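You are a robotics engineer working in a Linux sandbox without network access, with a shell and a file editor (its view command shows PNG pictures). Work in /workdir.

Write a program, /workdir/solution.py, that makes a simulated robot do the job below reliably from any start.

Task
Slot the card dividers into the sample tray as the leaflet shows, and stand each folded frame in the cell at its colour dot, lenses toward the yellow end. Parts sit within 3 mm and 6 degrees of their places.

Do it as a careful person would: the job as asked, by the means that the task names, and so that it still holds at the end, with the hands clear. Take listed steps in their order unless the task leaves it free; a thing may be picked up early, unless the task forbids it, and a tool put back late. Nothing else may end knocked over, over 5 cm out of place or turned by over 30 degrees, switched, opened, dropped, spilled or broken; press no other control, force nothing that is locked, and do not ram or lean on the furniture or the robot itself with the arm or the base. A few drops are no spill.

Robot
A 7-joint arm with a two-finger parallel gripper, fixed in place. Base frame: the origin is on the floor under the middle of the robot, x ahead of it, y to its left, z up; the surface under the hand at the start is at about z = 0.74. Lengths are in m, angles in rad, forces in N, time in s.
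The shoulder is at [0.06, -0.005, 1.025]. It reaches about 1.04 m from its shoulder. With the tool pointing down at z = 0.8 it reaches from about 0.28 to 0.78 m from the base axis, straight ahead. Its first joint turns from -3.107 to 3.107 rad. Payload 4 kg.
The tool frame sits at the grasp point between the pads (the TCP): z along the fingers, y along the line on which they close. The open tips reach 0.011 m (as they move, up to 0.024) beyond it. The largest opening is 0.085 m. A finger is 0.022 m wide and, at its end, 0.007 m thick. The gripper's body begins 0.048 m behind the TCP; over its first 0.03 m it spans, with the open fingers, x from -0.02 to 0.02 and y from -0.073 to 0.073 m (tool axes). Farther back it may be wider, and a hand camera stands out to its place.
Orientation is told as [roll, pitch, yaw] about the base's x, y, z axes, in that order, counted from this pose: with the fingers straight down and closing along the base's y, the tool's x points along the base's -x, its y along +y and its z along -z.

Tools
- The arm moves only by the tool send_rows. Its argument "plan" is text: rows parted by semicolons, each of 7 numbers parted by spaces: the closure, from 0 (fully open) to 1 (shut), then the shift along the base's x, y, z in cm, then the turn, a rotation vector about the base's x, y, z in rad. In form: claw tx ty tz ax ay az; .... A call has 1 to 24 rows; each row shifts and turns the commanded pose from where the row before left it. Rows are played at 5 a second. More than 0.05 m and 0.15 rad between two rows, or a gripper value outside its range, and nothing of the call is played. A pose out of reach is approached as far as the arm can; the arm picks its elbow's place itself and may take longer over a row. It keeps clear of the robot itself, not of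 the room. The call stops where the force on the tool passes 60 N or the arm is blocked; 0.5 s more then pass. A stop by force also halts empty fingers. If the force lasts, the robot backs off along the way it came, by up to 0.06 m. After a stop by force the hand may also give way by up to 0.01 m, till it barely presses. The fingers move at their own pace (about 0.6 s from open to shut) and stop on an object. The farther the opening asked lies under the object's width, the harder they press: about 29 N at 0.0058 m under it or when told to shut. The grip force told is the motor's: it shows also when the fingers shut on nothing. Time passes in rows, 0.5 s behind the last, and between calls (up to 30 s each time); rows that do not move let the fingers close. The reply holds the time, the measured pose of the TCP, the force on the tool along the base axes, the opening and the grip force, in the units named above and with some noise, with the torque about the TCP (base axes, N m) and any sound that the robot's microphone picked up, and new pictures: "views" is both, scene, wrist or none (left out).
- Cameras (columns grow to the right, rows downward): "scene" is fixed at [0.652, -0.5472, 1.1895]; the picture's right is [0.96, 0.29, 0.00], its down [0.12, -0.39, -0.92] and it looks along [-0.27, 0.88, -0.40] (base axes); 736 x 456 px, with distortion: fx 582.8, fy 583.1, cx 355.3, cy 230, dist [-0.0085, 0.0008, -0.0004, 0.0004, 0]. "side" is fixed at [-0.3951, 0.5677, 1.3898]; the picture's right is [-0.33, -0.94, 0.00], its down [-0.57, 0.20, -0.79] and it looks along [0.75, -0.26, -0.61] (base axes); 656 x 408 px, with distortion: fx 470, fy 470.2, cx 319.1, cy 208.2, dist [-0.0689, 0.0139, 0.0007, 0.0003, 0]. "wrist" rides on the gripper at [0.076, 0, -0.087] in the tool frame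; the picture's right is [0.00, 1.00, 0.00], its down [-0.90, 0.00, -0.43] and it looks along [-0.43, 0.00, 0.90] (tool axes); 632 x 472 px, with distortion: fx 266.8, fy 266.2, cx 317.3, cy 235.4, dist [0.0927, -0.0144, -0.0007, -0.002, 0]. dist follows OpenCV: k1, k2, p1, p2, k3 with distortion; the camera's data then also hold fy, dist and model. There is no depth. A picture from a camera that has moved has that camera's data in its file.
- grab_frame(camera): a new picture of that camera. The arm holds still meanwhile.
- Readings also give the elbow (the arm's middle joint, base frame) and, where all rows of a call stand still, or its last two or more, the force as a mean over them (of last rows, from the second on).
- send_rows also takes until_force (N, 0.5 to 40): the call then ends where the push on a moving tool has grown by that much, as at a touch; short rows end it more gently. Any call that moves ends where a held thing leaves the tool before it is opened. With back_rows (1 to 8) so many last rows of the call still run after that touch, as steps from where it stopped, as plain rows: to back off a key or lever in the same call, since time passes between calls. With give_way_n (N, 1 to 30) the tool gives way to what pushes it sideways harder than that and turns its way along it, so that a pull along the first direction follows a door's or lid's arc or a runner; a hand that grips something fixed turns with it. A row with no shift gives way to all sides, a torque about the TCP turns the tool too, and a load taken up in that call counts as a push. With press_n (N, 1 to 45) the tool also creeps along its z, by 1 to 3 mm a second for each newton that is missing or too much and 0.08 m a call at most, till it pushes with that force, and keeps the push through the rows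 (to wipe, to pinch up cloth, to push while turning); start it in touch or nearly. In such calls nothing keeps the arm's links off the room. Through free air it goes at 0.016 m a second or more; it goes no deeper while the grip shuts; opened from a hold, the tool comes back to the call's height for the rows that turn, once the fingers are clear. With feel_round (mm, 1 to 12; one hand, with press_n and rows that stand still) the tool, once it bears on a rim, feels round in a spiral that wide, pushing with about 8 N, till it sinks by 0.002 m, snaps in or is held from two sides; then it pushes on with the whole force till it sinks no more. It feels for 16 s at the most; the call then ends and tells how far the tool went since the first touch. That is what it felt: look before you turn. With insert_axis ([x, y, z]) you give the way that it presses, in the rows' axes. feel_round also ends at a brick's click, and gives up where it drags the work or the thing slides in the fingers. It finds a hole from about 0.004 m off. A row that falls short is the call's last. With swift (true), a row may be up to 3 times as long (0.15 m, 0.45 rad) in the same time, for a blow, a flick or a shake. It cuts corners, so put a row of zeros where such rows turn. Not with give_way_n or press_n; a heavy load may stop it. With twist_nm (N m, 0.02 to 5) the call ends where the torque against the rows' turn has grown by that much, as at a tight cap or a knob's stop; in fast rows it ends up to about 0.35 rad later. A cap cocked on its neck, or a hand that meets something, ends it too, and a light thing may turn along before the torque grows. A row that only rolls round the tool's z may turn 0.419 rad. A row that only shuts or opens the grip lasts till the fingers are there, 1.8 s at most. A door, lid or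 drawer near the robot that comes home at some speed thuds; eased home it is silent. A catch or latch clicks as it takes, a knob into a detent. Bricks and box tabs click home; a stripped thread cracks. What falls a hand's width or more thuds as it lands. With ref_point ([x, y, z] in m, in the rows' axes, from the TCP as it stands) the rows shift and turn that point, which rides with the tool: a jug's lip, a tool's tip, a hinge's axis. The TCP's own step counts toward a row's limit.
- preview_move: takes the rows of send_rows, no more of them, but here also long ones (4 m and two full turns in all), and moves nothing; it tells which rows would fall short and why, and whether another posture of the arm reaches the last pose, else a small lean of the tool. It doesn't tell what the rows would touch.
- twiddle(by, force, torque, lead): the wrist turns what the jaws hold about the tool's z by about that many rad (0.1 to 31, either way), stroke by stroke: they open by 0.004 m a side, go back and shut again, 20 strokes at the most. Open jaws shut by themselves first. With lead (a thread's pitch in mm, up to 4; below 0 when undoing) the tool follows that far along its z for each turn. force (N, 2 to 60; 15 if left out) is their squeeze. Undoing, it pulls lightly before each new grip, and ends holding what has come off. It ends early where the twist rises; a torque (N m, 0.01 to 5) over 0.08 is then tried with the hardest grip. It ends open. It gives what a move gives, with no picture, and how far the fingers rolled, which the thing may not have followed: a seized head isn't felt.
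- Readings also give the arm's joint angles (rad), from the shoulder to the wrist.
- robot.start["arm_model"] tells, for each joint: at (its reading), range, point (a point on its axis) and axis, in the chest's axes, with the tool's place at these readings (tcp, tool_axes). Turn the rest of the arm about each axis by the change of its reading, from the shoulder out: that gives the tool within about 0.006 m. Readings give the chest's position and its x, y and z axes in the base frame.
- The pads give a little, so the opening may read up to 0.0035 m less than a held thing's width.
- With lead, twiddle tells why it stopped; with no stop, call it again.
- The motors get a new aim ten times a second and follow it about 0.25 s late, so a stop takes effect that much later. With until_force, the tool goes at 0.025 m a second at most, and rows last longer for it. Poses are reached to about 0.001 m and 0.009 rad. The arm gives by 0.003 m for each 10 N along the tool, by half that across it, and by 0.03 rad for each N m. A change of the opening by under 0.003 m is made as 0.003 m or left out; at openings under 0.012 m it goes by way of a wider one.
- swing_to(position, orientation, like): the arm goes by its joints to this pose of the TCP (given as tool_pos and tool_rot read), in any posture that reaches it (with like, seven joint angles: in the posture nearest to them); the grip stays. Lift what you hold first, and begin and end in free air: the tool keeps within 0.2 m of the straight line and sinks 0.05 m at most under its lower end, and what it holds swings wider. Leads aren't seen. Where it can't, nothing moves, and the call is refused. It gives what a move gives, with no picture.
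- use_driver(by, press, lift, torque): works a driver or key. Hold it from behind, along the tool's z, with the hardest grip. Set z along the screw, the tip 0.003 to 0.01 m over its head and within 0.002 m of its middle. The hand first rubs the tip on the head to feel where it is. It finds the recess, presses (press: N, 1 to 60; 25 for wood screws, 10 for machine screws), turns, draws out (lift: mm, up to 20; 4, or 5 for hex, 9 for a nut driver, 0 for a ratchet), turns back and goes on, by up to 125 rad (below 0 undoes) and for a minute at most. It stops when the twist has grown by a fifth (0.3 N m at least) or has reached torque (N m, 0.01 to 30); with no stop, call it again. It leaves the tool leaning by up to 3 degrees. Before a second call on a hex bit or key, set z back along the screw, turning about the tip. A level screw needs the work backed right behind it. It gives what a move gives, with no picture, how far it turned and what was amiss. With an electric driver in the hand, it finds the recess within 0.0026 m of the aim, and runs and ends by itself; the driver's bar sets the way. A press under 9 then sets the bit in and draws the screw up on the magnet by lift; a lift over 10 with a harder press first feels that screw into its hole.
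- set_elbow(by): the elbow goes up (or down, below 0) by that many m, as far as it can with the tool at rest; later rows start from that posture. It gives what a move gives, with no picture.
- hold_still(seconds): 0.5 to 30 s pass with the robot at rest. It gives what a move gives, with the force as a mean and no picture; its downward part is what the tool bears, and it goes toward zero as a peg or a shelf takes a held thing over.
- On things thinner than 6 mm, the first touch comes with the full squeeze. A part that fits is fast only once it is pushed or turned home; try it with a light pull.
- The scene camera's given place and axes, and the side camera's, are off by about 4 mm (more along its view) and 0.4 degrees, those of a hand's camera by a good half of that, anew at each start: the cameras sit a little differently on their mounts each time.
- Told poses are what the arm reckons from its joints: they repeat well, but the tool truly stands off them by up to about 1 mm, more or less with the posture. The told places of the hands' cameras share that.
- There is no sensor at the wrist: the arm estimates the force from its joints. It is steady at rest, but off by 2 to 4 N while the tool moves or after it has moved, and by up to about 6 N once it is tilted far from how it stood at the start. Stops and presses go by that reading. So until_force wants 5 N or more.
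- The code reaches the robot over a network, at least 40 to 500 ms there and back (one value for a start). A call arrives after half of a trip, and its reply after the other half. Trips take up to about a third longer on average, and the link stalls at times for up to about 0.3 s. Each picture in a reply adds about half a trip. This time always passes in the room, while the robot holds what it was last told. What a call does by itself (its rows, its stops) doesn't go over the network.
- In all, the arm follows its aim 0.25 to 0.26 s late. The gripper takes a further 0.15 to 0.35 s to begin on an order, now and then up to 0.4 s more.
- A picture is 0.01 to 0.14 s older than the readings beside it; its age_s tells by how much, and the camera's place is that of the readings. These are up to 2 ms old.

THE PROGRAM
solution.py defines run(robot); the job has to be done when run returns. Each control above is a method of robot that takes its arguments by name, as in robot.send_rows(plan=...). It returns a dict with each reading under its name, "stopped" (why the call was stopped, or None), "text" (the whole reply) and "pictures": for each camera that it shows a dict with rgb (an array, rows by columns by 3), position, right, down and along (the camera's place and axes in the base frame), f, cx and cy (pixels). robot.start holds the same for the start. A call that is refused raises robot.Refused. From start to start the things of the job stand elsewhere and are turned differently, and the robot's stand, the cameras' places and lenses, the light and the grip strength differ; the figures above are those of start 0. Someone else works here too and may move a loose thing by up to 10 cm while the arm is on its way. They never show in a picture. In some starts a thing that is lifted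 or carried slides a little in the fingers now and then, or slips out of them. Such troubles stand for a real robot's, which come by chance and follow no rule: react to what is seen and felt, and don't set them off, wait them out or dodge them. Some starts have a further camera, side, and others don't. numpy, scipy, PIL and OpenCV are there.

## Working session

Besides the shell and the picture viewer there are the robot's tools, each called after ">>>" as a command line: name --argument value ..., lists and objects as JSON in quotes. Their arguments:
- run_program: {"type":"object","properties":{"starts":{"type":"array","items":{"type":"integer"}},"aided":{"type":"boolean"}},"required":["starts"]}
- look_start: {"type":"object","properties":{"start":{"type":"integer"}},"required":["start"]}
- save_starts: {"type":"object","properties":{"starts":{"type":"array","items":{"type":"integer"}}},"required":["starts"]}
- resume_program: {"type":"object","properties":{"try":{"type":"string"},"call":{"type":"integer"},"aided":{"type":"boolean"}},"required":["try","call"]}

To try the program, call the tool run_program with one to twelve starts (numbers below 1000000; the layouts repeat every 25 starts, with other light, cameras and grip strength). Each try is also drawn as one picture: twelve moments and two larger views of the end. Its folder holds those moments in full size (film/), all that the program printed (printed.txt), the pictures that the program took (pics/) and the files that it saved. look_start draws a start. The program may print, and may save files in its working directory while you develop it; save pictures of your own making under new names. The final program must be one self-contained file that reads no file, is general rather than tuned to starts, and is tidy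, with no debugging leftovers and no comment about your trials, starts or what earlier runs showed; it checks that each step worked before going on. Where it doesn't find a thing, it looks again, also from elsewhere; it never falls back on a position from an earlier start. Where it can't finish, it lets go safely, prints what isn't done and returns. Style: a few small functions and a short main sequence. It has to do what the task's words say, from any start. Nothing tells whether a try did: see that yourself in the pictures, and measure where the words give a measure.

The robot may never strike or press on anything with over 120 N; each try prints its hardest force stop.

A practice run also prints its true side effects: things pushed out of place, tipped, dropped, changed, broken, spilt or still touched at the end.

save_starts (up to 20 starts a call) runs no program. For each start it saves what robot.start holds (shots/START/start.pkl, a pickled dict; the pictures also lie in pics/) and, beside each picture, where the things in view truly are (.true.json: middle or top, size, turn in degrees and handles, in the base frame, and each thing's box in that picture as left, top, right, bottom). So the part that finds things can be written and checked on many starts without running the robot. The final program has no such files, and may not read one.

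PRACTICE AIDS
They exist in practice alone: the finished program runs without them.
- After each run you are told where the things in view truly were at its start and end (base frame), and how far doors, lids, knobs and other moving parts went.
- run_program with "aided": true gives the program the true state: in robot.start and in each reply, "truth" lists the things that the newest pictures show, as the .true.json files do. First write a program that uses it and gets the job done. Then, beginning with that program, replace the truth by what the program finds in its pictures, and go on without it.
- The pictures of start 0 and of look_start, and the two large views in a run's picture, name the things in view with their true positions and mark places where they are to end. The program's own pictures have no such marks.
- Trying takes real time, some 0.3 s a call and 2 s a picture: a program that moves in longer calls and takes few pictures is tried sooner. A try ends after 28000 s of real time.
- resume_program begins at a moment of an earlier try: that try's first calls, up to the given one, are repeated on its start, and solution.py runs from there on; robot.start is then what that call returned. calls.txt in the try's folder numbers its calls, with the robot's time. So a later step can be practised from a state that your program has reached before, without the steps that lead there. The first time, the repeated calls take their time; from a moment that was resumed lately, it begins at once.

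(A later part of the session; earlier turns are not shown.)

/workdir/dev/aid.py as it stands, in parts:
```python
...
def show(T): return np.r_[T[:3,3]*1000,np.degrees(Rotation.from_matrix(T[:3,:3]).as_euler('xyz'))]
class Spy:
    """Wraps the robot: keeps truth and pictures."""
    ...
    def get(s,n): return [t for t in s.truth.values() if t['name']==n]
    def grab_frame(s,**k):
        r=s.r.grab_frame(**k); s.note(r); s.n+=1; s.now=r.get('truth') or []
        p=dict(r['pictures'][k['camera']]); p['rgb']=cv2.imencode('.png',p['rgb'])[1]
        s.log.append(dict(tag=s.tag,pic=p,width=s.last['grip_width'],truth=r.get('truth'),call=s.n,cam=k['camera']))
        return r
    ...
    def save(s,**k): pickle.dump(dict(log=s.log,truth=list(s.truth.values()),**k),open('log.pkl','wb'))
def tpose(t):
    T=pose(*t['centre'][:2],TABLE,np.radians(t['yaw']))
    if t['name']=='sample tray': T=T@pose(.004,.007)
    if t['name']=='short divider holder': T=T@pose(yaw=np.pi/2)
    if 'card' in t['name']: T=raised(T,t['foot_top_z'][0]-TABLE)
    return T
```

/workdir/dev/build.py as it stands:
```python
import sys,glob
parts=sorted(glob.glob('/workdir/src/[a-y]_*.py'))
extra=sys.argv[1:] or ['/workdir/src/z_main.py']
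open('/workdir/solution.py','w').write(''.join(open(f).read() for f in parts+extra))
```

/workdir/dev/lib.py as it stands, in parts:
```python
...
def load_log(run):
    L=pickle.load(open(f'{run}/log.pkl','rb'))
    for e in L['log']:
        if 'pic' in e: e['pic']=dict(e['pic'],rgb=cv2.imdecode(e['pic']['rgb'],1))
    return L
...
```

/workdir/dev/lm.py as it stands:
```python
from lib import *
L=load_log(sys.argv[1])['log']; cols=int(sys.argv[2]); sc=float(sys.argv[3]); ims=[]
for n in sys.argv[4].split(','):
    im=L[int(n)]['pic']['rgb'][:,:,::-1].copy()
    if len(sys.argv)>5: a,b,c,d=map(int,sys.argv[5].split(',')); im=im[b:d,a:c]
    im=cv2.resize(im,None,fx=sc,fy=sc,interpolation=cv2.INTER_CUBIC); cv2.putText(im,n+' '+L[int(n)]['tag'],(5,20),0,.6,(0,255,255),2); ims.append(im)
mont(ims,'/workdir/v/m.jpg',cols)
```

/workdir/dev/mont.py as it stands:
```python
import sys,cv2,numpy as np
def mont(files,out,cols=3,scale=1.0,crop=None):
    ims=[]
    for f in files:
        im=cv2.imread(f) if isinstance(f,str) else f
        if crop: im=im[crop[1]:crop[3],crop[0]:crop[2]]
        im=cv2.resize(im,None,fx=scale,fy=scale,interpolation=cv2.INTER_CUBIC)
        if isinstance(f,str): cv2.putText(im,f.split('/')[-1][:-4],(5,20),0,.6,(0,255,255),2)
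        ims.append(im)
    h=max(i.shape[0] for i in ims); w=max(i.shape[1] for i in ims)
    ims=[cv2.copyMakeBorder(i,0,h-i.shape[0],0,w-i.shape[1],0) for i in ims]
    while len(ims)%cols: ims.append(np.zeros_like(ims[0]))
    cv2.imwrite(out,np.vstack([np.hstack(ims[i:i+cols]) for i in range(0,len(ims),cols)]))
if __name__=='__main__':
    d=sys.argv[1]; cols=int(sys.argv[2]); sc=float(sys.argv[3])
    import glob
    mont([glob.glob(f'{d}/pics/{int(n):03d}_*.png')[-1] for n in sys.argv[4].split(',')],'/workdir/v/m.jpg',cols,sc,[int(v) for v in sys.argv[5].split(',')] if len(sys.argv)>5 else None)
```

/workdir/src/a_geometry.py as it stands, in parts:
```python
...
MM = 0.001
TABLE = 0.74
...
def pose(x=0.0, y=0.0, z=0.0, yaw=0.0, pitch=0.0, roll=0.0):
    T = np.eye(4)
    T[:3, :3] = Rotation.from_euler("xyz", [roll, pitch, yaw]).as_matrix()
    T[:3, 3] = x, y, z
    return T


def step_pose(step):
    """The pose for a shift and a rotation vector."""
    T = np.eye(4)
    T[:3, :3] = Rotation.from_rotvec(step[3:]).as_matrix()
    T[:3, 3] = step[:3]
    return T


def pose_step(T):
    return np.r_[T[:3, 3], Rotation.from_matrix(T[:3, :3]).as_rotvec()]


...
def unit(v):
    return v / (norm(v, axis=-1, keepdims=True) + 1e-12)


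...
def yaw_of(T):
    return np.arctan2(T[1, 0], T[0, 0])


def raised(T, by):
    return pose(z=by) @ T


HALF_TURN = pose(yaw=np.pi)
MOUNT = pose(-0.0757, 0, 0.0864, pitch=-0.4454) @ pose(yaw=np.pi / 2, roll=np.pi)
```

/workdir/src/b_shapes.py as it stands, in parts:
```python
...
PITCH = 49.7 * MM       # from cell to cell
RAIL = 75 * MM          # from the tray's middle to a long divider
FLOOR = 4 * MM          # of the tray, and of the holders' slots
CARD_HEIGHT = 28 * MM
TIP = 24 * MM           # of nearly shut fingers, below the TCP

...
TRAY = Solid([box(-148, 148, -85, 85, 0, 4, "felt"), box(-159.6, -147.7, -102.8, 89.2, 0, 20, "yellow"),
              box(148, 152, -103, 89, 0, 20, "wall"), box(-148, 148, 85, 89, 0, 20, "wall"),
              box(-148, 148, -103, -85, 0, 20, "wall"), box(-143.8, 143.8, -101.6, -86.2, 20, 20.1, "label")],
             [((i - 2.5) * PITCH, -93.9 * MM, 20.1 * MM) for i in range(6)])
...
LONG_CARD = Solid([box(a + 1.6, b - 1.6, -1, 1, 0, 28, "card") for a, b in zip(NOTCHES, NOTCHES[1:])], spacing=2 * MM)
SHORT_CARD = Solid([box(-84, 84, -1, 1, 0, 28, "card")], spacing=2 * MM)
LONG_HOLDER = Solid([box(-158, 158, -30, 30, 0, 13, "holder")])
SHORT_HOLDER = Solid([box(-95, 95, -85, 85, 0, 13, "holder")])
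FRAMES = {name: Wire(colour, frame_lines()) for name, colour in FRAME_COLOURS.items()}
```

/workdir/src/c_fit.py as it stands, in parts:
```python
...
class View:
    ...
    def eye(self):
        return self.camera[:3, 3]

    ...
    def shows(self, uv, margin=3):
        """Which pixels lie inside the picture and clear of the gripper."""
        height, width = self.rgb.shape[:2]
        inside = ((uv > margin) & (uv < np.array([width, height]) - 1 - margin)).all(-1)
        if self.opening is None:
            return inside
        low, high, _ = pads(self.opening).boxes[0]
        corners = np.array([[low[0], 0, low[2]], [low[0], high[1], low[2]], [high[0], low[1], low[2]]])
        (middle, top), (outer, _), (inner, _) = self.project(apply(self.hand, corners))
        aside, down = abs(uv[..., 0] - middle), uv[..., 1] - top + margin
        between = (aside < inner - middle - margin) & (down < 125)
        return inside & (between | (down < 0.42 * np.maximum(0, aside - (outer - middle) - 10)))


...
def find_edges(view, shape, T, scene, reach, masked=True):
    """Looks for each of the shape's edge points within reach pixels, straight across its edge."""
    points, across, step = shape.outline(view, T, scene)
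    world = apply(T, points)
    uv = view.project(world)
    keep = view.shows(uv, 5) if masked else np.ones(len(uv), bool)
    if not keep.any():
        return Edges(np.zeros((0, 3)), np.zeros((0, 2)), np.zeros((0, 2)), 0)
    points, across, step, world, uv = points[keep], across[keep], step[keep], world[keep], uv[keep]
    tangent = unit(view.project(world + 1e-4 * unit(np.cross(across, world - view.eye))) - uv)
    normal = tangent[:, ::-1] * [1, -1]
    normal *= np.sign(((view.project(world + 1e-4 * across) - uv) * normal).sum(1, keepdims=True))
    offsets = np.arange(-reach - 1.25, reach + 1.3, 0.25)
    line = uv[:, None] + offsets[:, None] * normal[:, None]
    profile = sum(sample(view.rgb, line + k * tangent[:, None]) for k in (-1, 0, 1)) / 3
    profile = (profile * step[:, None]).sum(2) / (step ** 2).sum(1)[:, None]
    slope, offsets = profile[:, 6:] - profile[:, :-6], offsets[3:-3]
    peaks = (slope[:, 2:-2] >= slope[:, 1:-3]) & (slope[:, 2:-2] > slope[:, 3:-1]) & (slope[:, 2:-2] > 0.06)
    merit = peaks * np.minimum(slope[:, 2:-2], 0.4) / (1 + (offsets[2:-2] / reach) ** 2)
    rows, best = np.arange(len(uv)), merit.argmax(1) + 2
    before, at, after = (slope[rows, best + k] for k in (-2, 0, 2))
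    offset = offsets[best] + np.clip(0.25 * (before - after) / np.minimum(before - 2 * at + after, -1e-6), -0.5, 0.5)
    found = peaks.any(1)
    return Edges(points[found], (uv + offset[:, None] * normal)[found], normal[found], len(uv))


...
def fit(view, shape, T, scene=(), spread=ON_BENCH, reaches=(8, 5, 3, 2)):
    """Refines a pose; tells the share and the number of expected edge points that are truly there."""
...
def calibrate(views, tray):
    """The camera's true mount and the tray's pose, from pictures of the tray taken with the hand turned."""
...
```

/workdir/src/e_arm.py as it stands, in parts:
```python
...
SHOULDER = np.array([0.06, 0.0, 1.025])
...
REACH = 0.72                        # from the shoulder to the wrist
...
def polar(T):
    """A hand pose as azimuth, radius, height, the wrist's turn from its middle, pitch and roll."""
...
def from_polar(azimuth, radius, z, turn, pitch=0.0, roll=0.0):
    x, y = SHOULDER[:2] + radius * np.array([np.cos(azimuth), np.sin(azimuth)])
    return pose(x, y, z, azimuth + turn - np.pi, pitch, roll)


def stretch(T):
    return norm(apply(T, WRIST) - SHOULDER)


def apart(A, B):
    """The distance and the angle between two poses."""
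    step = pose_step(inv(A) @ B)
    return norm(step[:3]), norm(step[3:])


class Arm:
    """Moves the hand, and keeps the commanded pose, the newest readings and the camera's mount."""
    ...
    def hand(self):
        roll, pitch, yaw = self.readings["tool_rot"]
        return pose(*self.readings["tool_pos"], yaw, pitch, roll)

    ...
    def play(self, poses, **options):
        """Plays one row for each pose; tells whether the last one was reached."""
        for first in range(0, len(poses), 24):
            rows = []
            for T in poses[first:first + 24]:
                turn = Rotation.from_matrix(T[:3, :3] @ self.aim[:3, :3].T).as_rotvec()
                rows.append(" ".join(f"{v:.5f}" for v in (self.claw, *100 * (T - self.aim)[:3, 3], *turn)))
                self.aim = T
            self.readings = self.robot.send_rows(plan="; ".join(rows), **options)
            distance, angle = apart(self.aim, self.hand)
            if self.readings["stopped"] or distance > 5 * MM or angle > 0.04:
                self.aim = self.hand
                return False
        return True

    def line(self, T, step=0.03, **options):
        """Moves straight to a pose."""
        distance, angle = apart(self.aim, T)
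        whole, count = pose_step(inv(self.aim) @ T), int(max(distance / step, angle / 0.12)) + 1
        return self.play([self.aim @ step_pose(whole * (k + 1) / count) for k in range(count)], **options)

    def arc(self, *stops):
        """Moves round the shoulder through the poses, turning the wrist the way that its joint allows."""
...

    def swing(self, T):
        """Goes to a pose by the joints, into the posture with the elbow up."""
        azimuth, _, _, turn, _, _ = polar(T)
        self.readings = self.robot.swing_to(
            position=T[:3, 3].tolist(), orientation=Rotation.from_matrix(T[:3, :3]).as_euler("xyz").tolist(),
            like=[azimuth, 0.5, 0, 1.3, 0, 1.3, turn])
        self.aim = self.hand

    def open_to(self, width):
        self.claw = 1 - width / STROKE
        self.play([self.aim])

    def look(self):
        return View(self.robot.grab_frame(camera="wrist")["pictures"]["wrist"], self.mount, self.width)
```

View /workdir/v/m.jpg

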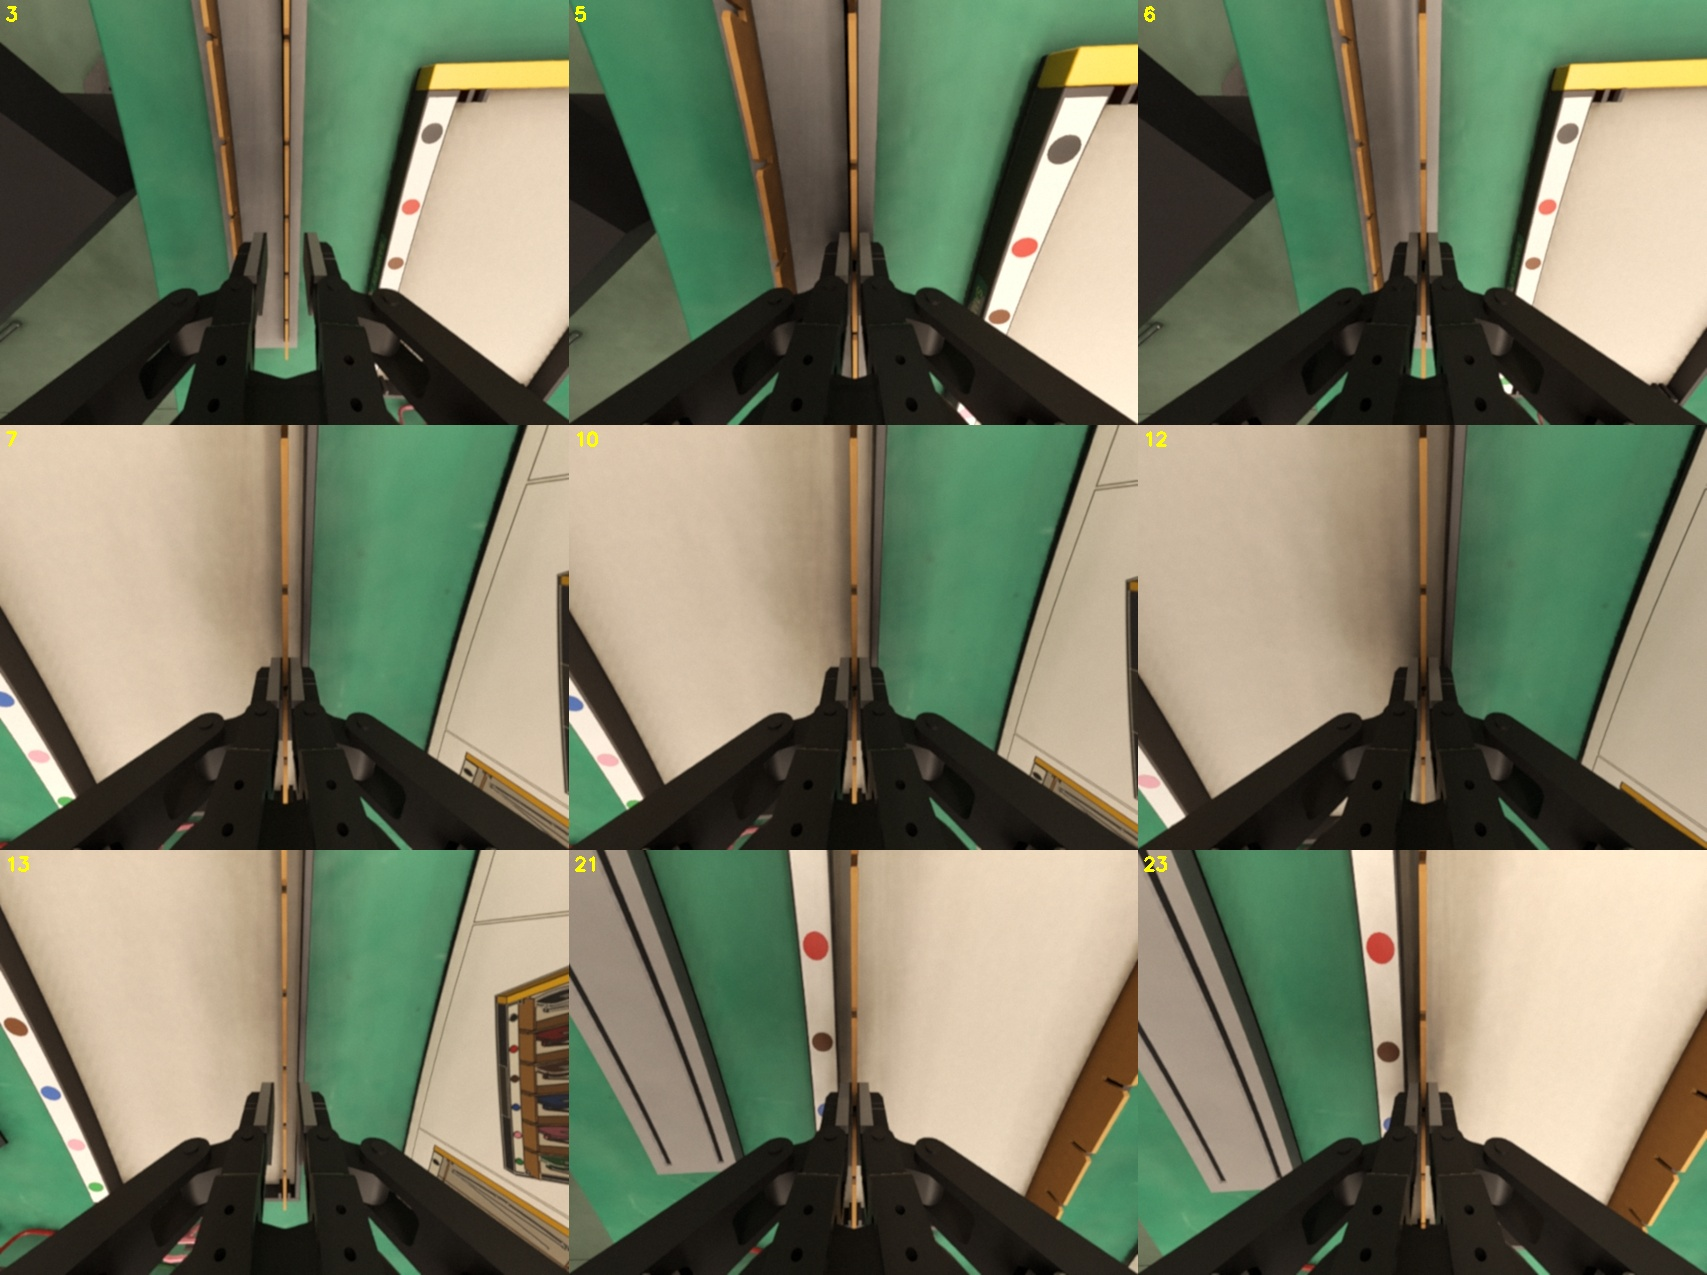

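```bash
cd /workdir; python3 - <<'E'
import sys; sys.path.insert(0,'dev')
from lib import *
L=load_log('runs/006_start0')['log']
def cr(n,a,b,c,d,s): return cv2.resize(L[n]['pic']['rgb'][b:d,a:c,::-1],None,fx=s,fy=s,interpolation=cv2.INTER_CUBIC)
ims=[cr(7,290,150,350,270,6),cr(7,290,330,350,450,6),cr(6,290,330,350,450,6),cr(3,290,290,350,410,6),cr(5,500,40,600,160,6)]
cv2.imwrite('v/m.jpg',np.hstack(ims))
print(L[7]['pic']['rgb'][100,306:330].T)
E
```

```text
[[118 115 113 112 113 121 141 167 181 185 184 183 181 176 169 167 165 162 159 160 157 153 146 140]
 [101  99  96  95  94  94 103 119 126 127 126 125 126 125 128 136 140 140 138 138 135 131 125 120]
 [ 81  79  76  75  71  66  65  70  69  67  66  65  67  74  87 103 112 114 112 114 110 106 101  96]]
```

View /workdir/v/m.jpg

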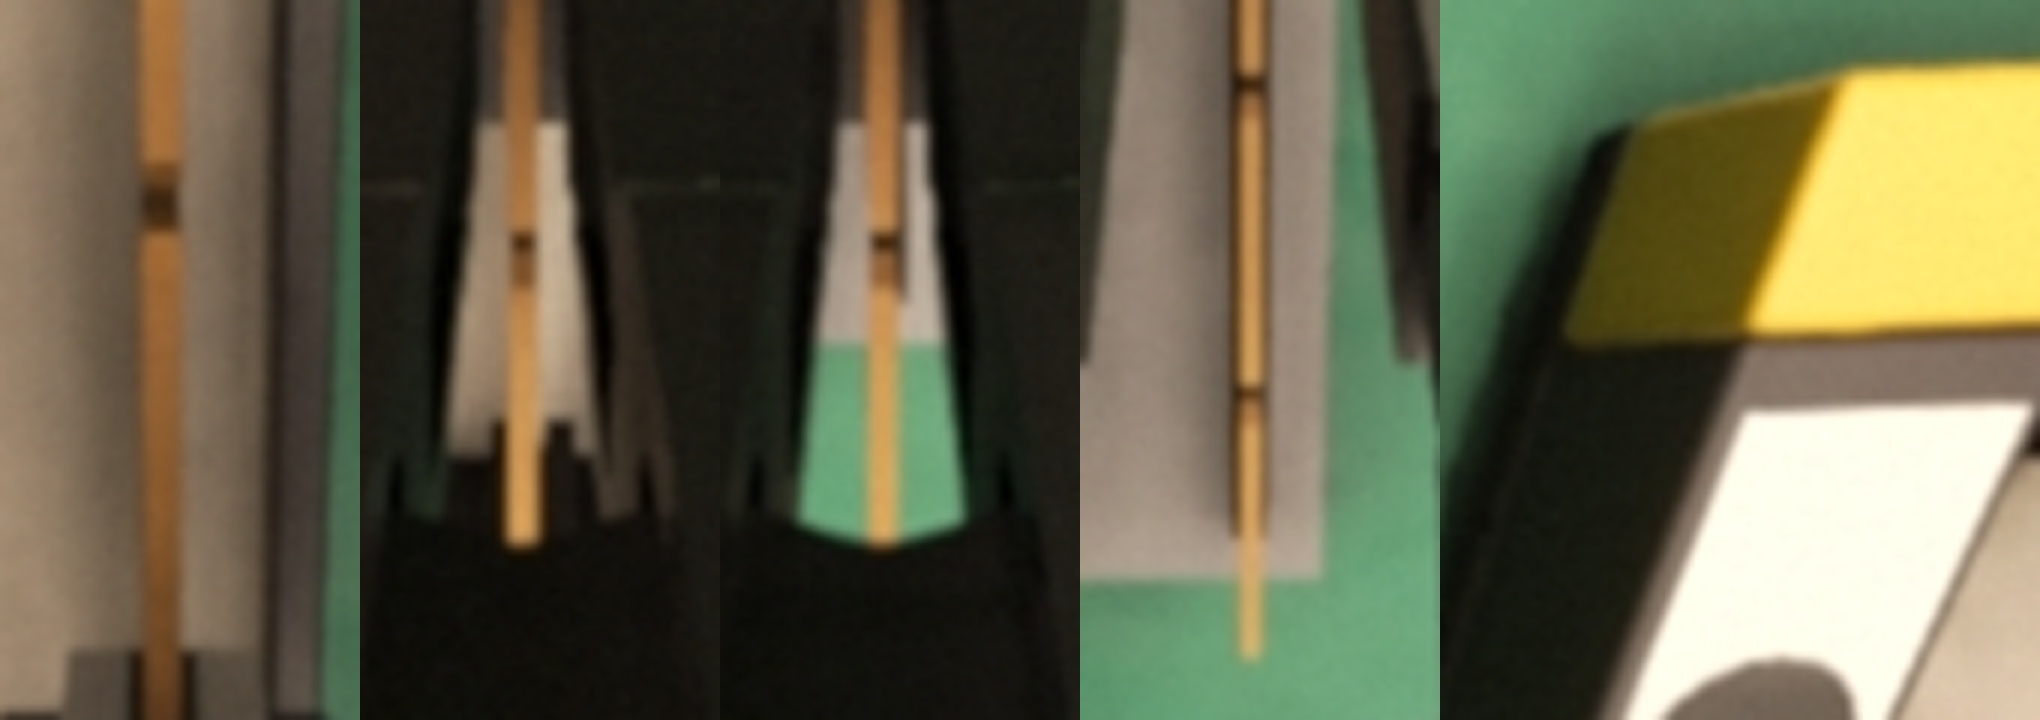

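```bash
cd /workdir; python3 - <<'E'
import re
p='src/c_fit.py'; s=open(p).read()
s=s.replace("""    profile = (profile * step[:, None]).sum(2) / (step ** 2).sum(1)[:, None]
""","""    weight = step - 0.85 * step.mean(1, keepdims=True)      # shadows change the lightness, not the hue
    profile = (profile * weight[:, None]).sum(2) / (step * weight).sum(1)[:, None]
""")
s=s.replace("""        between = (aside < inner - middle - margin) & (down < 125)
""","""        between = (aside < inner - middle - margin + 0.15 * np.maximum(down - 45, 0)) & (down < 158)
""")
open(p,'w').write(s)
p='src/b_shapes.py'; s=open(p).read()
s=s.replace('TIP = 24 * MM ','TIP = 24.2 * MM ')
open(p,'w').write(s)
p='src/e_arm.py'; s=open(p).read()
s=s.replace("""            distance, angle = apart(self.aim, self.hand)
            if self.readings["stopped"] or distance > 5 * MM or angle > 0.04:
                self.aim = self.hand
                return False
""","""            if self.readings["stopped"]:
                self.aim = self.hand
                return False
""")
s=s.replace("""    def swing(self""","""    def trim(self, T):
        \"\"\"Moves to a pose in free air, and takes out what the arm is off by.\"\"\"
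        self.line(T)
        for _ in range(2):
            distance, angle = apart(T, self.hand)
            if distance > 1.2 * MM or angle > 0.01:
                self.aim = self.hand
                self.line(T)

    def swing(self""")
s=s.replace('''def apart(A''','''def leaned(T, pivot):
    """The hand pose, leaned outward about a point just far enough to be within reach."""
    axis = unit(np.cross(pivot - SHOULDER, [0, 0, 1]))
    for angle in np.radians(range(45)):
        lean = pose(*pivot) @ step_pose(np.r_[0, 0, 0, axis * angle]) @ pose(*-pivot) @ T
        if stretch(lean) <= REACH:
            break
    return lean


def apart(A''')
open(p,'w').write(s)
E
cat > dev/ex4.py <<'E'

def run(robot):
    robot=Spy(robot); arm=Arm(robot)
    try: go(robot,arm)
    finally: robot.save(mount=arm.mount)
def flat(T,z=None): return pose(*T[:2,3],T[2,3] if z is None else z,yaw_of(T))
def effort(T): return 100*max(0,stretch(T)-REACH)+(polar(T)[3]/np.pi)**6
def go(robot,arm):
    def P(*a): print(robot.n,len(robot.log),*a)
    def state(): return 'z %.1f F %s w %.1f g %.0f %s'%(1000*(arm.hand[2,3]-TABLE),arm.readings['contact_force'],arm.width*1000,arm.readings['grasp_force'],str(arm.readings['stopped'])[:50])
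    def R(T): return leaned(T,T[:3,3])
    def travel(T):
        a,b=polar(arm.aim),polar(T); z=max(a[2],b[2],.88); r=min(a[1],b[1],.62)
        arm.arc(R(raised(arm.aim,z-a[2])),from_polar(a[0],r,z,a[3]),from_polar(b[0],r,z,b[3]),R(raised(T,z-b[2])),R(T))
    tray=tpose(robot.get('sample tray')[0]); views=[]
    a,r=polar(tray)[:2]
    for turn in (1.7,0,-1.7):
        arm.arc(from_polar(a,min(r,.62),TABLE+.2,turn)); views.append(arm.look())
    arm.mount,tray=calibrate(views,tray); P('mount',1000*pose_step(inv(MOUNT)@arm.mount),show(tray))
    inside=[]
    HELD=np.array([.003,.002,.0005,.005,.005,.01])
    def truth(name,target):
        c=[(norm((inv(tray@target)@tpose(t))[:2,3]),show(inv(tray@target)@pose(*t['centre'],np.radians(t['yaw']))),t['tilt'],t['foot_top_z']) for t in robot.now if t['name']==name]
        return min(c,key=lambda c:c[0])[1:] if c else None
    for name,CARD,HOLDER,half,slots,targets in (
        ('long',LONG_CARD,LONG_HOLDER,.147,[.019,-.019],[pose(0,y,FLOOR) for y in (RAIL,-RAIL)]),
        ('short',SHORT_CARD,SHORT_HOLDER,.084,[.072,.036,0,-.036,-.072],[pose((i-2)*PITCH,0,FLOOR,np.pi/2) for i in range(5)])):
      if not robot.get(name+' divider holder'):
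          travel(raised(flat(tpose(robot.get(name+' card divider')[0])),.15)); arm.look()
      holder=tpose(robot.get(name+' divider holder')[0])
      for n,(slot,target) in enumerate(zip(slots,targets)):
        robot.tag=name
        opts=[]
        for pitch in np.radians(range(0,26,2)):
            G=pose(.087-half,0,(.018 if name=='long' else .012)+.011*np.sin(pitch),pitch=pitch)@pose(z=TIP)
            for A in (np.eye(4),HALF_TURN):
                for B in (np.eye(4),HALF_TURN):
                    opts.append((effort(raised(holder@pose(0,slot,FLOOR)@A@G,.02))+effort(tray@target@B@G)+3*pitch,G,A,B))
        c,G,A,B=min(opts,key=lambda o:o[0]); target=target@B; P('plan',round(c,2),show(G))
        arm.open_to(.02)
        seat=pose(0,slot,FLOOR)@A
        travel(raised(holder@seat@G,.07)); v=arm.look()
        cards=[(CARD,holder@pose(0,s,FLOOR)) for s in slots[n:]]
        f=fit(v,HOLDER,holder,cards); holder=f.pose; P('holder',show(holder),f[1:])
        arm.trim(R(raised(flat(holder,TABLE)@seat@G,.022))); v=arm.look()
        f=fit(v,CARD,holder@seat,[(HOLDER,holder)],np.array([.002,.002,.0003,.003,.002,.005]),(5,3,2)); P('card',show(inv(holder@seat)@f.pose),f[1:])
        card=flat(f.pose,TABLE+FLOOR)
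        arm.trim(R(card@G)); arm.open_to(0); P(state()); held=inv(arm.hand)@card
        arm.line(R(raised(arm.aim,.05))); v=arm.look()
        f=fit(v,CARD,v.hand@held,[(HOLDER,holder)],HELD,(5,3,2)); P('held',show(held),show(inv(v.hand@held)@f.pose),f[1:])
        T=tray@target@inv(held)
        travel(raised(T,.07)); v=arm.look()
        f=fit(v,TRAY,tray,[(CARD,v.hand@held)]+[(s,tray@T) for s,T in inside]); tray=f.pose
        hover=.02 if name=='long' else .032
        arm.trim(R(raised(flat(tray,TABLE)@target@inv(held),hover)))
        for k in range(5):
            v=arm.look()
            f=fit(v,TRAY,tray,[(CARD,v.hand@held)]+[(s,tray@T) for s,T in inside],reaches=(5,3,2)); tray=f.pose
            g=fit(v,CARD,v.hand@held,[(TRAY,tray)]+[(s,tray@T) for s,T in inside],HELD,(5,3,2))
            e=inv(tray@target)@g.pose
            P('tray',show(tray),np.round(f[1:],2),'held',show(inv(v.hand@held)@g.pose),np.round(g[1:],2),'ERR',show(e))
            if abs(e[0,3])<.0004 and abs(e[1,3])+half*abs(yaw_of(e))<.001: break
            arm.line(flat(tray)@target@inv(pose(*e[:2,3],0,yaw_of(e)))@inv(flat(tray)@target)@arm.aim)
        arm.line(raised(arm.aim,-hover-.002),step=.004,until_force=8); P(state(),show(inv(tray@target)@arm.hand@inv(v.hand)@g.pose)); arm.look()
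        arm.open_to(.012); arm.line(R(raised(arm.aim,.06))); v=arm.look()
        P('TRUE',truth(name+' card divider',target))
        inside.append((CARD,target))
    robot.grab_frame(camera='scene')
    frames=[t for t in robot.start['truth'] if t['name']=='sample frame']
    for i,(colour,t) in enumerate(zip(FRAMES,frames)):
        robot.tag=colour; W=FRAMES[colour]
        frame=tpose(t); target=pose((i-2.5)*PITCH-.0079,0,FLOOR,-np.pi/2)
        opts=[]
        for pitch in np.radians(range(-8,9,2)):
            for A in (np.eye(4),HALF_TURN):
                G=pose(0,.005,.029+.011*abs(np.sin(pitch)))@A@pose(pitch=pitch)@pose(z=TIP)
                opts.append((effort(frame@G)+effort(tray@target@G)+3*abs(pitch),G))
        c,G=min(opts,key=lambda o:o[0]); P('plan',colour,round(c,2),show(G))
        arm.open_to(.038)
        travel(raised(frame@G,.06)); v=arm.look()
        f=fit(v,W,frame); P('frame',show(inv(frame)@f.pose),f[1:]); frame=flat(f.pose,TABLE)
        arm.trim(R(frame@G)); v=arm.look(); f=fit(v,W,frame,reaches=(4,3,2)); P('frame',show(inv(frame)@f.pose),f[1:],state())
        arm.open_to(0); P(state(),arm.readings['joint angles']); held=inv(arm.hand)@frame
        FREE=np.array([.005,.003,.003,.15,.1,.1])
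        arm.line(R(raised(arm.aim,.06))); v=arm.look()
        f=fit(v,W,v.hand@held,(),FREE,(12,8,5,3,2)); P('held',show(inv(v.hand@held)@f.pose),f[1:],state()); held=inv(v.hand)@f.pose
        travel(raised(tray@target@G,.04)); v=arm.look(); scene=[(s,tray@T) for s,T in inside]
        f=fit(v,TRAY,tray,scene); tray=f.pose
        g=fit(v,W,v.hand@held,[(TRAY,tray)]+scene,FREE,(5,3,2)); P('tray',show(tray),np.round(f[1:],2),'held',show(inv(v.hand@held)@g.pose),np.round(g[1:],2),state())
        held=inv(v.hand)@g.pose; e=inv(tray@target)@g.pose
        arm.trim(flat(tray)@target@inv(pose(*e[:2,3],0,yaw_of(e)))@inv(flat(tray)@target)@v.hand)
        arm.line(raised(arm.aim,-.040),step=.005,until_force=6); P(state(),show(inv(tray@target)@arm.hand@held),arm.readings['joint angles']); arm.look()
        arm.open_to(.034); arm.line(R(raised(arm.aim,.06))); v=arm.look()
        g=fit(v,W,tray@target,[(TRAY,tray)]+scene); P('seen',show(inv(tray@target)@g.pose),np.round(g[1:],2),'TRUE',truth('sample frame',target))
    travel(from_polar(a,min(r,.62),TABLE+.2,0)); arm.open_to(.085); arm.look()
E
python3 dev/build.py dev/aid.py dev/ex4.py; echo 'print("\n"*3000)' >/dev/null
```

```text
(no output)
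```

>>> run_program --starts '[0]' --aided true

```text
start 0: the program ran to its end; ended at 309 s after 276 calls; force stops 0; side effects: none; picture: runs/007_start0/film.png
truly, at the start (base frame, m): sample tray middle [0.416, 0.397, 0.75], turned -42.0 degrees; long card divider middle [0.225, 0.283, 0.758], turned -41.0 degrees; long card divider middle [0.25, 0.312, 0.758], turned -41.0 degrees; short card divider middle [0.121, 0.648, 0.758], turned 45.0 degrees; short card divider middle [0.147, 0.623, 0.758], turned 45.0 degrees; short card divider middle [0.173, 0.597, 0.758], turned 45.0 degrees; short card divider middle [0.198, 0.572, 0.758], turned 45.0 degrees; short card divider middle [0.224, 0.547, 0.758], turned 45.0 degrees; sample frame middle [0.668, 0.261, 0.761], turned -145.0 degrees; sample frame middle [0.433, 0.104, 0.761], turned -148.0 degrees; sample frame middle [0.694, 0.167, 0.761], turned -138.0 degrees; sample frame middle [0.611, -0.003, 0.761], turned -158.0 degrees; sample frame middle [0.534, 0.228, 0.761], turned 52.0 degrees; sample frame middle [0.558, 0.125, 0.761], turned -142.0 degrees; left temple middle [0.52, 0.235, 0.766], turned to 8.0 degrees (shut 8.0, open 90.0); right temple middle [0.532, 0.234, 0.766], turned to 0.0 degrees (shut 0.0, open 90.0)
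truly, at the end (base frame, m): sample tray middle [0.416, 0.397, 0.75], turned -42.0 degrees; long card divider middle [0.373, 0.344, 0.758], turned -42.0 degrees; long card divider middle [0.473, 0.454, 0.758], turned -42.0 degrees; short card divider middle [0.35, 0.466, 0.758], turned 48.0 degrees; short card divider middle [0.387, 0.433, 0.758], turned 48.0 degrees; short card divider middle [0.423, 0.399, 0.758], turned 48.0 degrees; short card divider middle [0.46, 0.366, 0.758], turned 48.0 degrees; short card divider middle [0.496, 0.332, 0.758], turned 48.0 degrees; sample frame middle [0.327, 0.488, 0.765], turned -133.0 degrees; sample frame middle [0.364, 0.455, 0.765], turned -132.0 degrees; sample frame middle [0.4, 0.421, 0.765], turned -132.0 degrees; sample frame middle [0.588, 0.097, 0.747], turned -150.0 degrees; sample frame middle [0.473, 0.355, 0.765], turned -132.0 degrees; sample frame middle [0.511, 0.324, 0.765], turned -133.0 degrees; left temple middle [0.413, 0.413, 0.77], turned to 8.0 degrees (shut 8.0, open 90.0); right temple middle [0.402, 0.414, 0.77], turned to 0.0 degrees (shut 0.0, open 90.0)
truly, parts that move: left temple turns from 8 (shut) to 90 (open) degrees: 8 at the start, 8 to 8 on the way, 8 at the end; right temple turns from 0 (shut) to 90 (open) degrees: 0 at the start, 0 to 0.2 on the way, 0 at the end
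 0.89, 0.623]
231 88 held [ 0.18 -0.38 -0.36 -0.48 -0.47  1.83] (0.9637883008356546, 346) z 113.5 F [-0.6, -1.0, -0.9] w 24.1 g 29 None
233 89 tray [424.42 400.96 740.01   0.09   0.05 -42.47] [  0.92 147.  ] held [ 2.96 -1.5  -1.74 -4.16 -4.9  -1.15] [ 0.21 50.  ] z 140.3 F [-1.3, -1.0, -0.7] w 0.0 g 24 stopped in row 6: the held thing left the tool; th
235 89 z 100.0 F [-0.9, -0.1, 0.4] w 0.0 g 23 None [ 0.56  0.46 40.2  -4.35 -5.19 -0.2 ] [0.911, 0.75, 0.211, 1.452, -0.173, 0.948, 0.159]
239 91 seen [-3.42 -7.57  0.    0.   -0.   -1.04] [ 0.12 47.  ] TRUE (array([  1.66, -48.52,  20.96,   0.05,  -0.09,   0.47]), 0, [0.744, 0.787])
239 91 plan pink 0.39 [ 0.   5.  53.2  0.   0.   0. ]
243 92 frame [ 0.47  0.34  0.23 -0.09 -0.02  0.15] (0.8874458874458875, 410)
245 93 frame [-0.11  0.35  0.02 -0.13 -0.04  0.05] (0.8909952606635071, 376) z 53.6 F [-1.5, -0.1, -0.2] w 38.1 g 0 None
246 93 z 53.6 F [-1.3, 0.1, 0.1] w 24.1 g 29 None [0.948, 0.946, 0.895, 1.573, -0.827, 1.042, -2.051]
248 94 held [-0.09  0.28  0.2   0.26 -0.61  1.59] (0.9036827195467422, 319) z 114.5 F [-0.1, -0.4, 0.2] w 24.1 g 29 None
251 95 tray [424.07 399.48 739.88   0.11   0.05 -42.31] [ 0.67 70.  ] held [ 0.79 -0.23 -1.71  0.07 -1.53  0.38] [  0.73 259.  ] z 97.9 F [-0.6, -0.1, 0.2] w 24.1 g 29 None
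253 95 z 57.7 F [-1.0, -0.2, -0.2] w 24.1 g 29 None [-0.05 -0.32 -1.2   0.21 -2.24  0.03] [0.813, 0.82, 0.197, 1.47, -0.185, 0.869, 0.237]
257 97 seen [-2.05  0.45  0.23 -0.05 -0.01 -0.96] [  0.38 165.  ] TRUE (array([-0.09, -0.55, 21.18,  0.05, -0.11,  0.31]), 0, [0.744, 0.787])
257 97 plan green 0.0 [ 0.   5.  53.2  0.   0.   0. ]
260 98 frame [-2.5   1.01  0.09 -0.02 -0.    3.28] (0.2542372881355932, 105)
262 99 frame [ 0.53 -0.61 -0.2  -0.01  0.    0.39] (0.19154228855721392, 77) z 53.0 F [0.3, -0.4, -1.1] w 38.1 g 0 None
263 99 z 54.8 F [-0.6, -0.7, 1.1] w 24.8 g 29 None [0.365, 0.777, 0.213, 1.587, -0.209, 0.796, 0.654]
265 100 held [ 3.47 -1.4   2.43 -3.49  6.32  4.41] (0.6175637393767706, 218) z 114.4 F [-1.1, -0.1, 0.2] w 24.8 g 29 None
267 101 tray [423.8  399.56 740.01   0.11   0.08 -42.4 ] [ 0.88 58.  ] held [ 2.48 -1.34 -4.39 -2.84 -4.35  0.92] [  0.62 239.  ] z 96.9 F [0.2, -0.3, 0.2] w 24.8 g 28 None
269 101 z 58.6 F [-0.9, 0.6, 2.2] w 24.8 g 29 None [-0.24  0.42 -2.14 -6.37  1.89  0.06] [0.726, 0.845, 0.22, 1.415, -0.211, 0.902, 0.288]
273 103 seen [-5.07 -0.64 -0.29 -0.04 -0.   -0.55] [  0.71 271.  ] TRUE (array([-3.04, -1.04, 21.13,  0.08, -0.11, -0.6 ]), 0, [0.744, 0.787])
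```

```bash
cd /workdir; sed 's/  */ /g; s/\[ /[/g' runs/007_start0/printed.txt | cut -c1-190 | grep -v 'holder\|plan' | head -118 | awk 'NR<38 || NR>70'
```

```text
6 3 mount [1.08 1.2 -2.66 -1.56 -1.07 -0.46] [423.72 399.28 739.63 0.03 -0.08 -42.39]
15 6 card [-1.13 0.19 -0.09 -0. 0.03 -0.03] (0.8616600790513834, 218)
17 6 z 46.8 F [-0.9, -0.3, 0.3] w 2.2 g 23 None
19 7 held [60.08 0.42 -42.8 0. 0. 0.23] [-0.66 0.09 0.01 -0. 0.1 -0.32] (0.9483870967741935, 147)
24 9 tray [423.93 400.05 740.53 -0.03 -0.13 -42.4 ] [0.99 117. ] held [0.16 0.03 -0.06 0.01 0.11 -0.32] [0.91 136. ] ERR [0.6 -1.59 18.71 0.14 0.29 -0.74]
26 10 tray [423.98 400.02 740.74 -0.06 -0.15 -42.38] [0.99 119. ] held [0.16 0.02 -0.06 0.01 0.11 -0.29] [0.8 120. ] ERR [0.33 0.67 18.42 0.15 0.33 0.3 ]
28 11 tray [424.18 399.87 740.82 -0.09 -0.17 -42.36] [0.99 120. ] held [0.15 0.02 -0.08 0.01 0.12 -0.31] [0.93 139. ] ERR [-0.37 -0.75 18.53 0.19 0.37 -0.24]
30 12 tray [424. 399.96 740.65 -0.1 -0.2 -42.37] [0.99 121. ] held [0.18 0. -0.06 0.01 0.11 -0.31] [0.85 127. ] ERR [0.36 0.66 18.47 0.2 0.41 0.26]
32 13 tray [424.1 400. 740.74 -0.12 -0.19 -42.38] [0.99 114. ] held [0.04 0.01 -0.06 0. 0.12 -0.34] [0.91 136. ] ERR [-0.82 -0.34 18.7 0.24 0.42 -0.25]
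34 13 z 51.5 F [-0.8, -1.7, 1.2] w 2.2 g 24 stopped in row 6: the force on the tool changed by [0.12 0.08 4.36 0.24 0.02 0.27]
38 15 TRUE (array([1.96, -1.6 , 21.41, 0.12, 0.19, 0.38]), 3, [0.744, 0.788])
43 17 card [-1.29 0.01 -0.1 -0. 0.02 0.14] (0.7538461538461538, 147)
45 17 z 46.0 F [-0.6, 0.0, 0.6] w 2.2 g 23 None
47 18 held [59.65 0.26 -41.58 0.23 -0.4 0.23] [-0.35 0.37 -0.07 -0. 0.11 -0.32] (0.9407894736842105, 143)
52 20 tray [424.39 400.34 740.58 -0.12 -0.17 -42.3 ] [0.93 196. ] held [-0.49 0.3 -0.04 0.02 0.08 -0.27] [0.73 108. ] ERR [-0.02 -0.07 18.75 0.51 0.66 -0.21]
53 20 z 50.6 F [-0.9, 0.3, 1.3] w 2.2 g 24 stopped in row 6: the force on the tool changed by [-0.19 0.21 3.82 0.48 0.25 -0.14]
57 22 TRUE (array([2.14, -0.71, 21.25, 0.12, 0.17, 0.31]), 3, [0.744, 0.788])
66 25 card [0.19 -0.08 0.08 0. -0. -0.09] (0.8248587570621468, 146)
69 25 z 39.7 F [-0.4, -0.2, 0.2] w 2.2 g 24 None
71 26 held [-3.19 0.43 -35.71 -0. -0.23 0.04] [0.07 0.11 0.17 -0. 0.02 -0.25] (0.7734375, 99)
75 28 tray [424.52 399.43 740.15 -0.09 -0.1 -42.33] [1. 97.] held [-0.06 0.35 0.15 -0. 0.02 -0.01] [0.78 90. ] ERR [-0.42 1.24 32.06 0.08 0.36 -0.12]
77 29 tray [424.48 399.44 740.14 -0.09 -0.1 -42.32] [1. 99.] held [-0.06 0.17 0.17 -0. 0.01 -0.14] [0.89 113. ] ERR [-0.04 -1.15 31.22 0.08 0.33 -0.18]
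79 30 tray [424.34 399.32 740.16 -0.1 -0.1 -42.33] [0.93 104. ] held [-0.09 0.07 0.14 -0. 0.01 -0.25] [0.79 93. ] ERR [0.44 0.08 32.38 0.07 0.34 -0.33]
81 31 tray [424.48 399.38 740.15 -0.1 -0.1 -42.35] [1. 97.] held [-0.07 0.33 0.15 -0. 0.02 0.02] [0.78 90. ] ERR [-0.34 0.73 32.03 0.1 0.32 0.46]
83 32 tray [424.43 399.42 740.17 -0.09 -0.1 -42.33] [1. 100.] held [-0.07 0.08 0.15 -0. 0.02 -0.24] [0.77 95. ] ERR [0.07 -0.87 32.28 0.1 0.32 -0.3 ]
85 32 z 54.0 F [0.3, -1.3, -0.6] w 2.2 g 24 stopped in row 8: the force on the tool changed by [-0.23 0.31 14.46 0.13 0.28 0.13]
89 34 TRUE (array([1.01, 0.99, 16. , 0.1 , -0.09, -179.67]), 3, [0.746, 0.774])
94 36 card [0.39 0.33 0.03 -0. 0.01 0.01] (0.864406779661017, 153)
96 36 z 40.3 F [-1.4, 0.1, 0.0] w 2.2 g 24 None
98 37 held [-3.19 0.18 -36.31 -0. -0.11 0.04] [0.01 0.35 0.17 -0. 0.02 -0.26] (0.7734375, 99)
102 39 tray [424.41 399.44 739.75 -0. -0.04 -42.35] [0.97 126. ] held [-0.14 0.33 0.15 -0. 0.02 -0.28] [0.79 97. ] ERR [-0.01 0.6 31.88 -0.02 -0.06 -0.65]
104 40 tray [424.28 399.57 739.72 -0.01 -0.01 -42.36] [0.96 125. ] held [-0.12 0.57 0.14 -0.01 0.02 -0. ] [0.76 89. ] ERR [-0.22 0.53 32.34 0.02 -0.02 0.5 ]
106 41 tray [424.41 399.41 739.55 -0. 0.01 -42.32] [0.98 127. ] held [-0.14 0.43 0.17 -0. 0.02 -0.21] [0.78 97. ] ERR [0.15 -1.09 32.24 0.07 -0.05 -0.2 ]
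108 42 tray [424.44 399.56 739.83 -0.02 0.02 -42.34] [0.97 124. ] held [-0.12 0.33 0.14 -0. 0.02 -0.28] [0.77 94. ] ERR [-0.3 0.27 32.4 0.04 -0.01 -0.31]
109 42 z 56.4 F [-0.5, -1.3, 0.8] w 2.2 g 22 stopped in row 7: the force on the tool changed by [-0.1 0.46 16.38 0.01 -0.31 -0.32]
113 44 TRUE (array([0.57, 0.91, 19.15, -0.02, -0.02, -179.66]), 3, [0.749, 0.777])
118 46 card [0.45 0.4 0.05 -0. 0. 0.06] (0.847457627118644, 150)
211 81 frame [0.35 0.09 -0.77 -0.15 -0.02 0.06] (0.8596059113300493, 349) z 52.6 F [0.4, 0.4, -0.1] w 37.7 g 0 None
212 81 z 52.7 F [0.3, 0.4, 0.2] w 24.1 g 29 None [0.337, 1.075, 0.234, 0.909, -0.223, 1.18, 0.586]
214 82 held [0.38 -0.29 -0.43 -0.91 -0.47 1.83] (0.9413407821229051, 337) z 112.2 F [0.5, -0.1, -1.5] w 24.1 g 29 None
216 83 tray [424.54 399.34 739.75 0.13 -0.01 -42.54] [0.73 132. ] held [0.19 0.3 -1.02 0.17 -0.52 1.22] [0.86 250. ] z 95.7 F [-0.4, -0.5, -0.2] w 24.1 g 29 None
218 83 z 56.5 F [-0.4, 1.1, 2.7] w 24.1 g 29 None [0.68 -0.01 -1.39 -0.75 -0.94 0.13] [1.007, 0.813, 0.22, 1.494, -0.213, 0.853, 0.061]
222 85 seen [-0.21 0.64 -0.42 -0.02 0. 0.08] [0.69 266. ] TRUE (array([0.58, 0.03, 21.26, -0.01, -0.13, 0.54]), 0, [0.744, 0.787])
225 86 frame [-1.34 0.07 -0.31 -0.16 0. -0.4 ] (0.9239373601789709, 413)
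228 87 frame [0.06 0. -0.65 -0.21 -0.02 0.04] (0.8581560283687943, 363) z 53.6 F [-1.1, -0.6, 0.0] w 37.7 g 0 None
229 87 z 53.7 F [-1.3, -0.7, 0.0] w 24.1 g 29 None [0.162, 0.848, 0.316, 1.447, -0.305, 0.89, 0.623]
231 88 held [0.18 -0.38 -0.36 -0.48 -0.47 1.83] (0.9637883008356546, 346) z 113.5 F [-0.6, -1.0, -0.9] w 24.1 g 29 None
233 89 tray [424.42 400.96 740.01 0.09 0.05 -42.47] [0.92 147. ] held [2.96 -1.5 -1.74 -4.16 -4.9 -1.15] [0.21 50. ] z 140.3 F [-1.3, -1.0, -0.7] w 0.0 g 24 stopped in row 6: the held thing 
235 89 z 100.0 F [-0.9, -0.1, 0.4] w 0.0 g 23 None [0.56 0.46 40.2 -4.35 -5.19 -0.2 ] [0.911, 0.75, 0.211, 1.452, -0.173, 0.948, 0.159]
239 91 seen [-3.42 -7.57 0. 0. -0. -1.04] [0.12 47. ] TRUE (array([1.66, -48.52, 20.96, 0.05, -0.09, 0.47]), 0, [0.744, 0.787])
243 92 frame [0.47 0.34 0.23 -0.09 -0.02 0.15] (0.8874458874458875, 410)
245 93 frame [-0.11 0.35 0.02 -0.13 -0.04 0.05] (0.8909952606635071, 376) z 53.6 F [-1.5, -0.1, -0.2] w 38.1 g 0 None
246 93 z 53.6 F [-1.3, 0.1, 0.1] w 24.1 g 29 None [0.948, 0.946, 0.895, 1.573, -0.827, 1.042, -2.051]
248 94 held [-0.09 0.28 0.2 0.26 -0.61 1.59] (0.9036827195467422, 319) z 114.5 F [-0.1, -0.4, 0.2] w 24.1 g 29 None
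251 95 tray [424.07 399.48 739.88 0.11 0.05 -42.31] [0.67 70. ] held [0.79 -0.23 -1.71 0.07 -1.53 0.38] [0.73 259. ] z 97.9 F [-0.6, -0.1, 0.2] w 24.1 g 29 None
253 95 z 57.7 F [-1.0, -0.2, -0.2] w 24.1 g 29 None [-0.05 -0.32 -1.2 0.21 -2.24 0.03] [0.813, 0.82, 0.197, 1.47, -0.185, 0.869, 0.237]
257 97 seen [-2.05 0.45 0.23 -0.05 -0.01 -0.96] [0.38 165. ] TRUE (array([-0.09, -0.55, 21.18, 0.05, -0.11, 0.31]), 0, [0.744, 0.787])
260 98 frame [-2.5 1.01 0.09 -0.02 -0. 3.28] (0.2542372881355932, 105)
262 99 frame [0.53 -0.61 -0.2 -0.01 0. 0.39] (0.19154228855721392, 77) z 53.0 F [0.3, -0.4, -1.1] w 38.1 g 0 None
263 99 z 54.8 F [-0.6, -0.7, 1.1] w 24.8 g 29 None [0.365, 0.777, 0.213, 1.587, -0.209, 0.796, 0.654]
265 100 held [3.47 -1.4 2.43 -3.49 6.32 4.41] (0.6175637393767706, 218) z 114.4 F [-1.1, -0.1, 0.2] w 24.8 g 29 None
267 101 tray [423.8 399.56 740.01 0.11 0.08 -42.4 ] [0.88 58. ] held [2.48 -1.34 -4.39 -2.84 -4.35 0.92] [0.62 239. ] z 96.9 F [0.2, -0.3, 0.2] w 24.8 g 28 None
269 101 z 58.6 F [-0.9, 0.6, 2.2] w 24.8 g 29 None [-0.24 0.42 -2.14 -6.37 1.89 0.06] [0.726, 0.845, 0.22, 1.415, -0.211, 0.902, 0.288]
273 103 seen [-5.07 -0.64 -0.29 -0.04 -0. -0.55] [0.71 271. ] TRUE (array([-3.04, -1.04, 21.13, 0.08, -0.11, -0.6 ]), 0, [0.744, 0.787])
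```

```bash
cd /workdir; python3 dev/lm.py runs/007_start0 3 0.9 8,17,28,86,87,88,94,98,103
```

```text
(no output)
```

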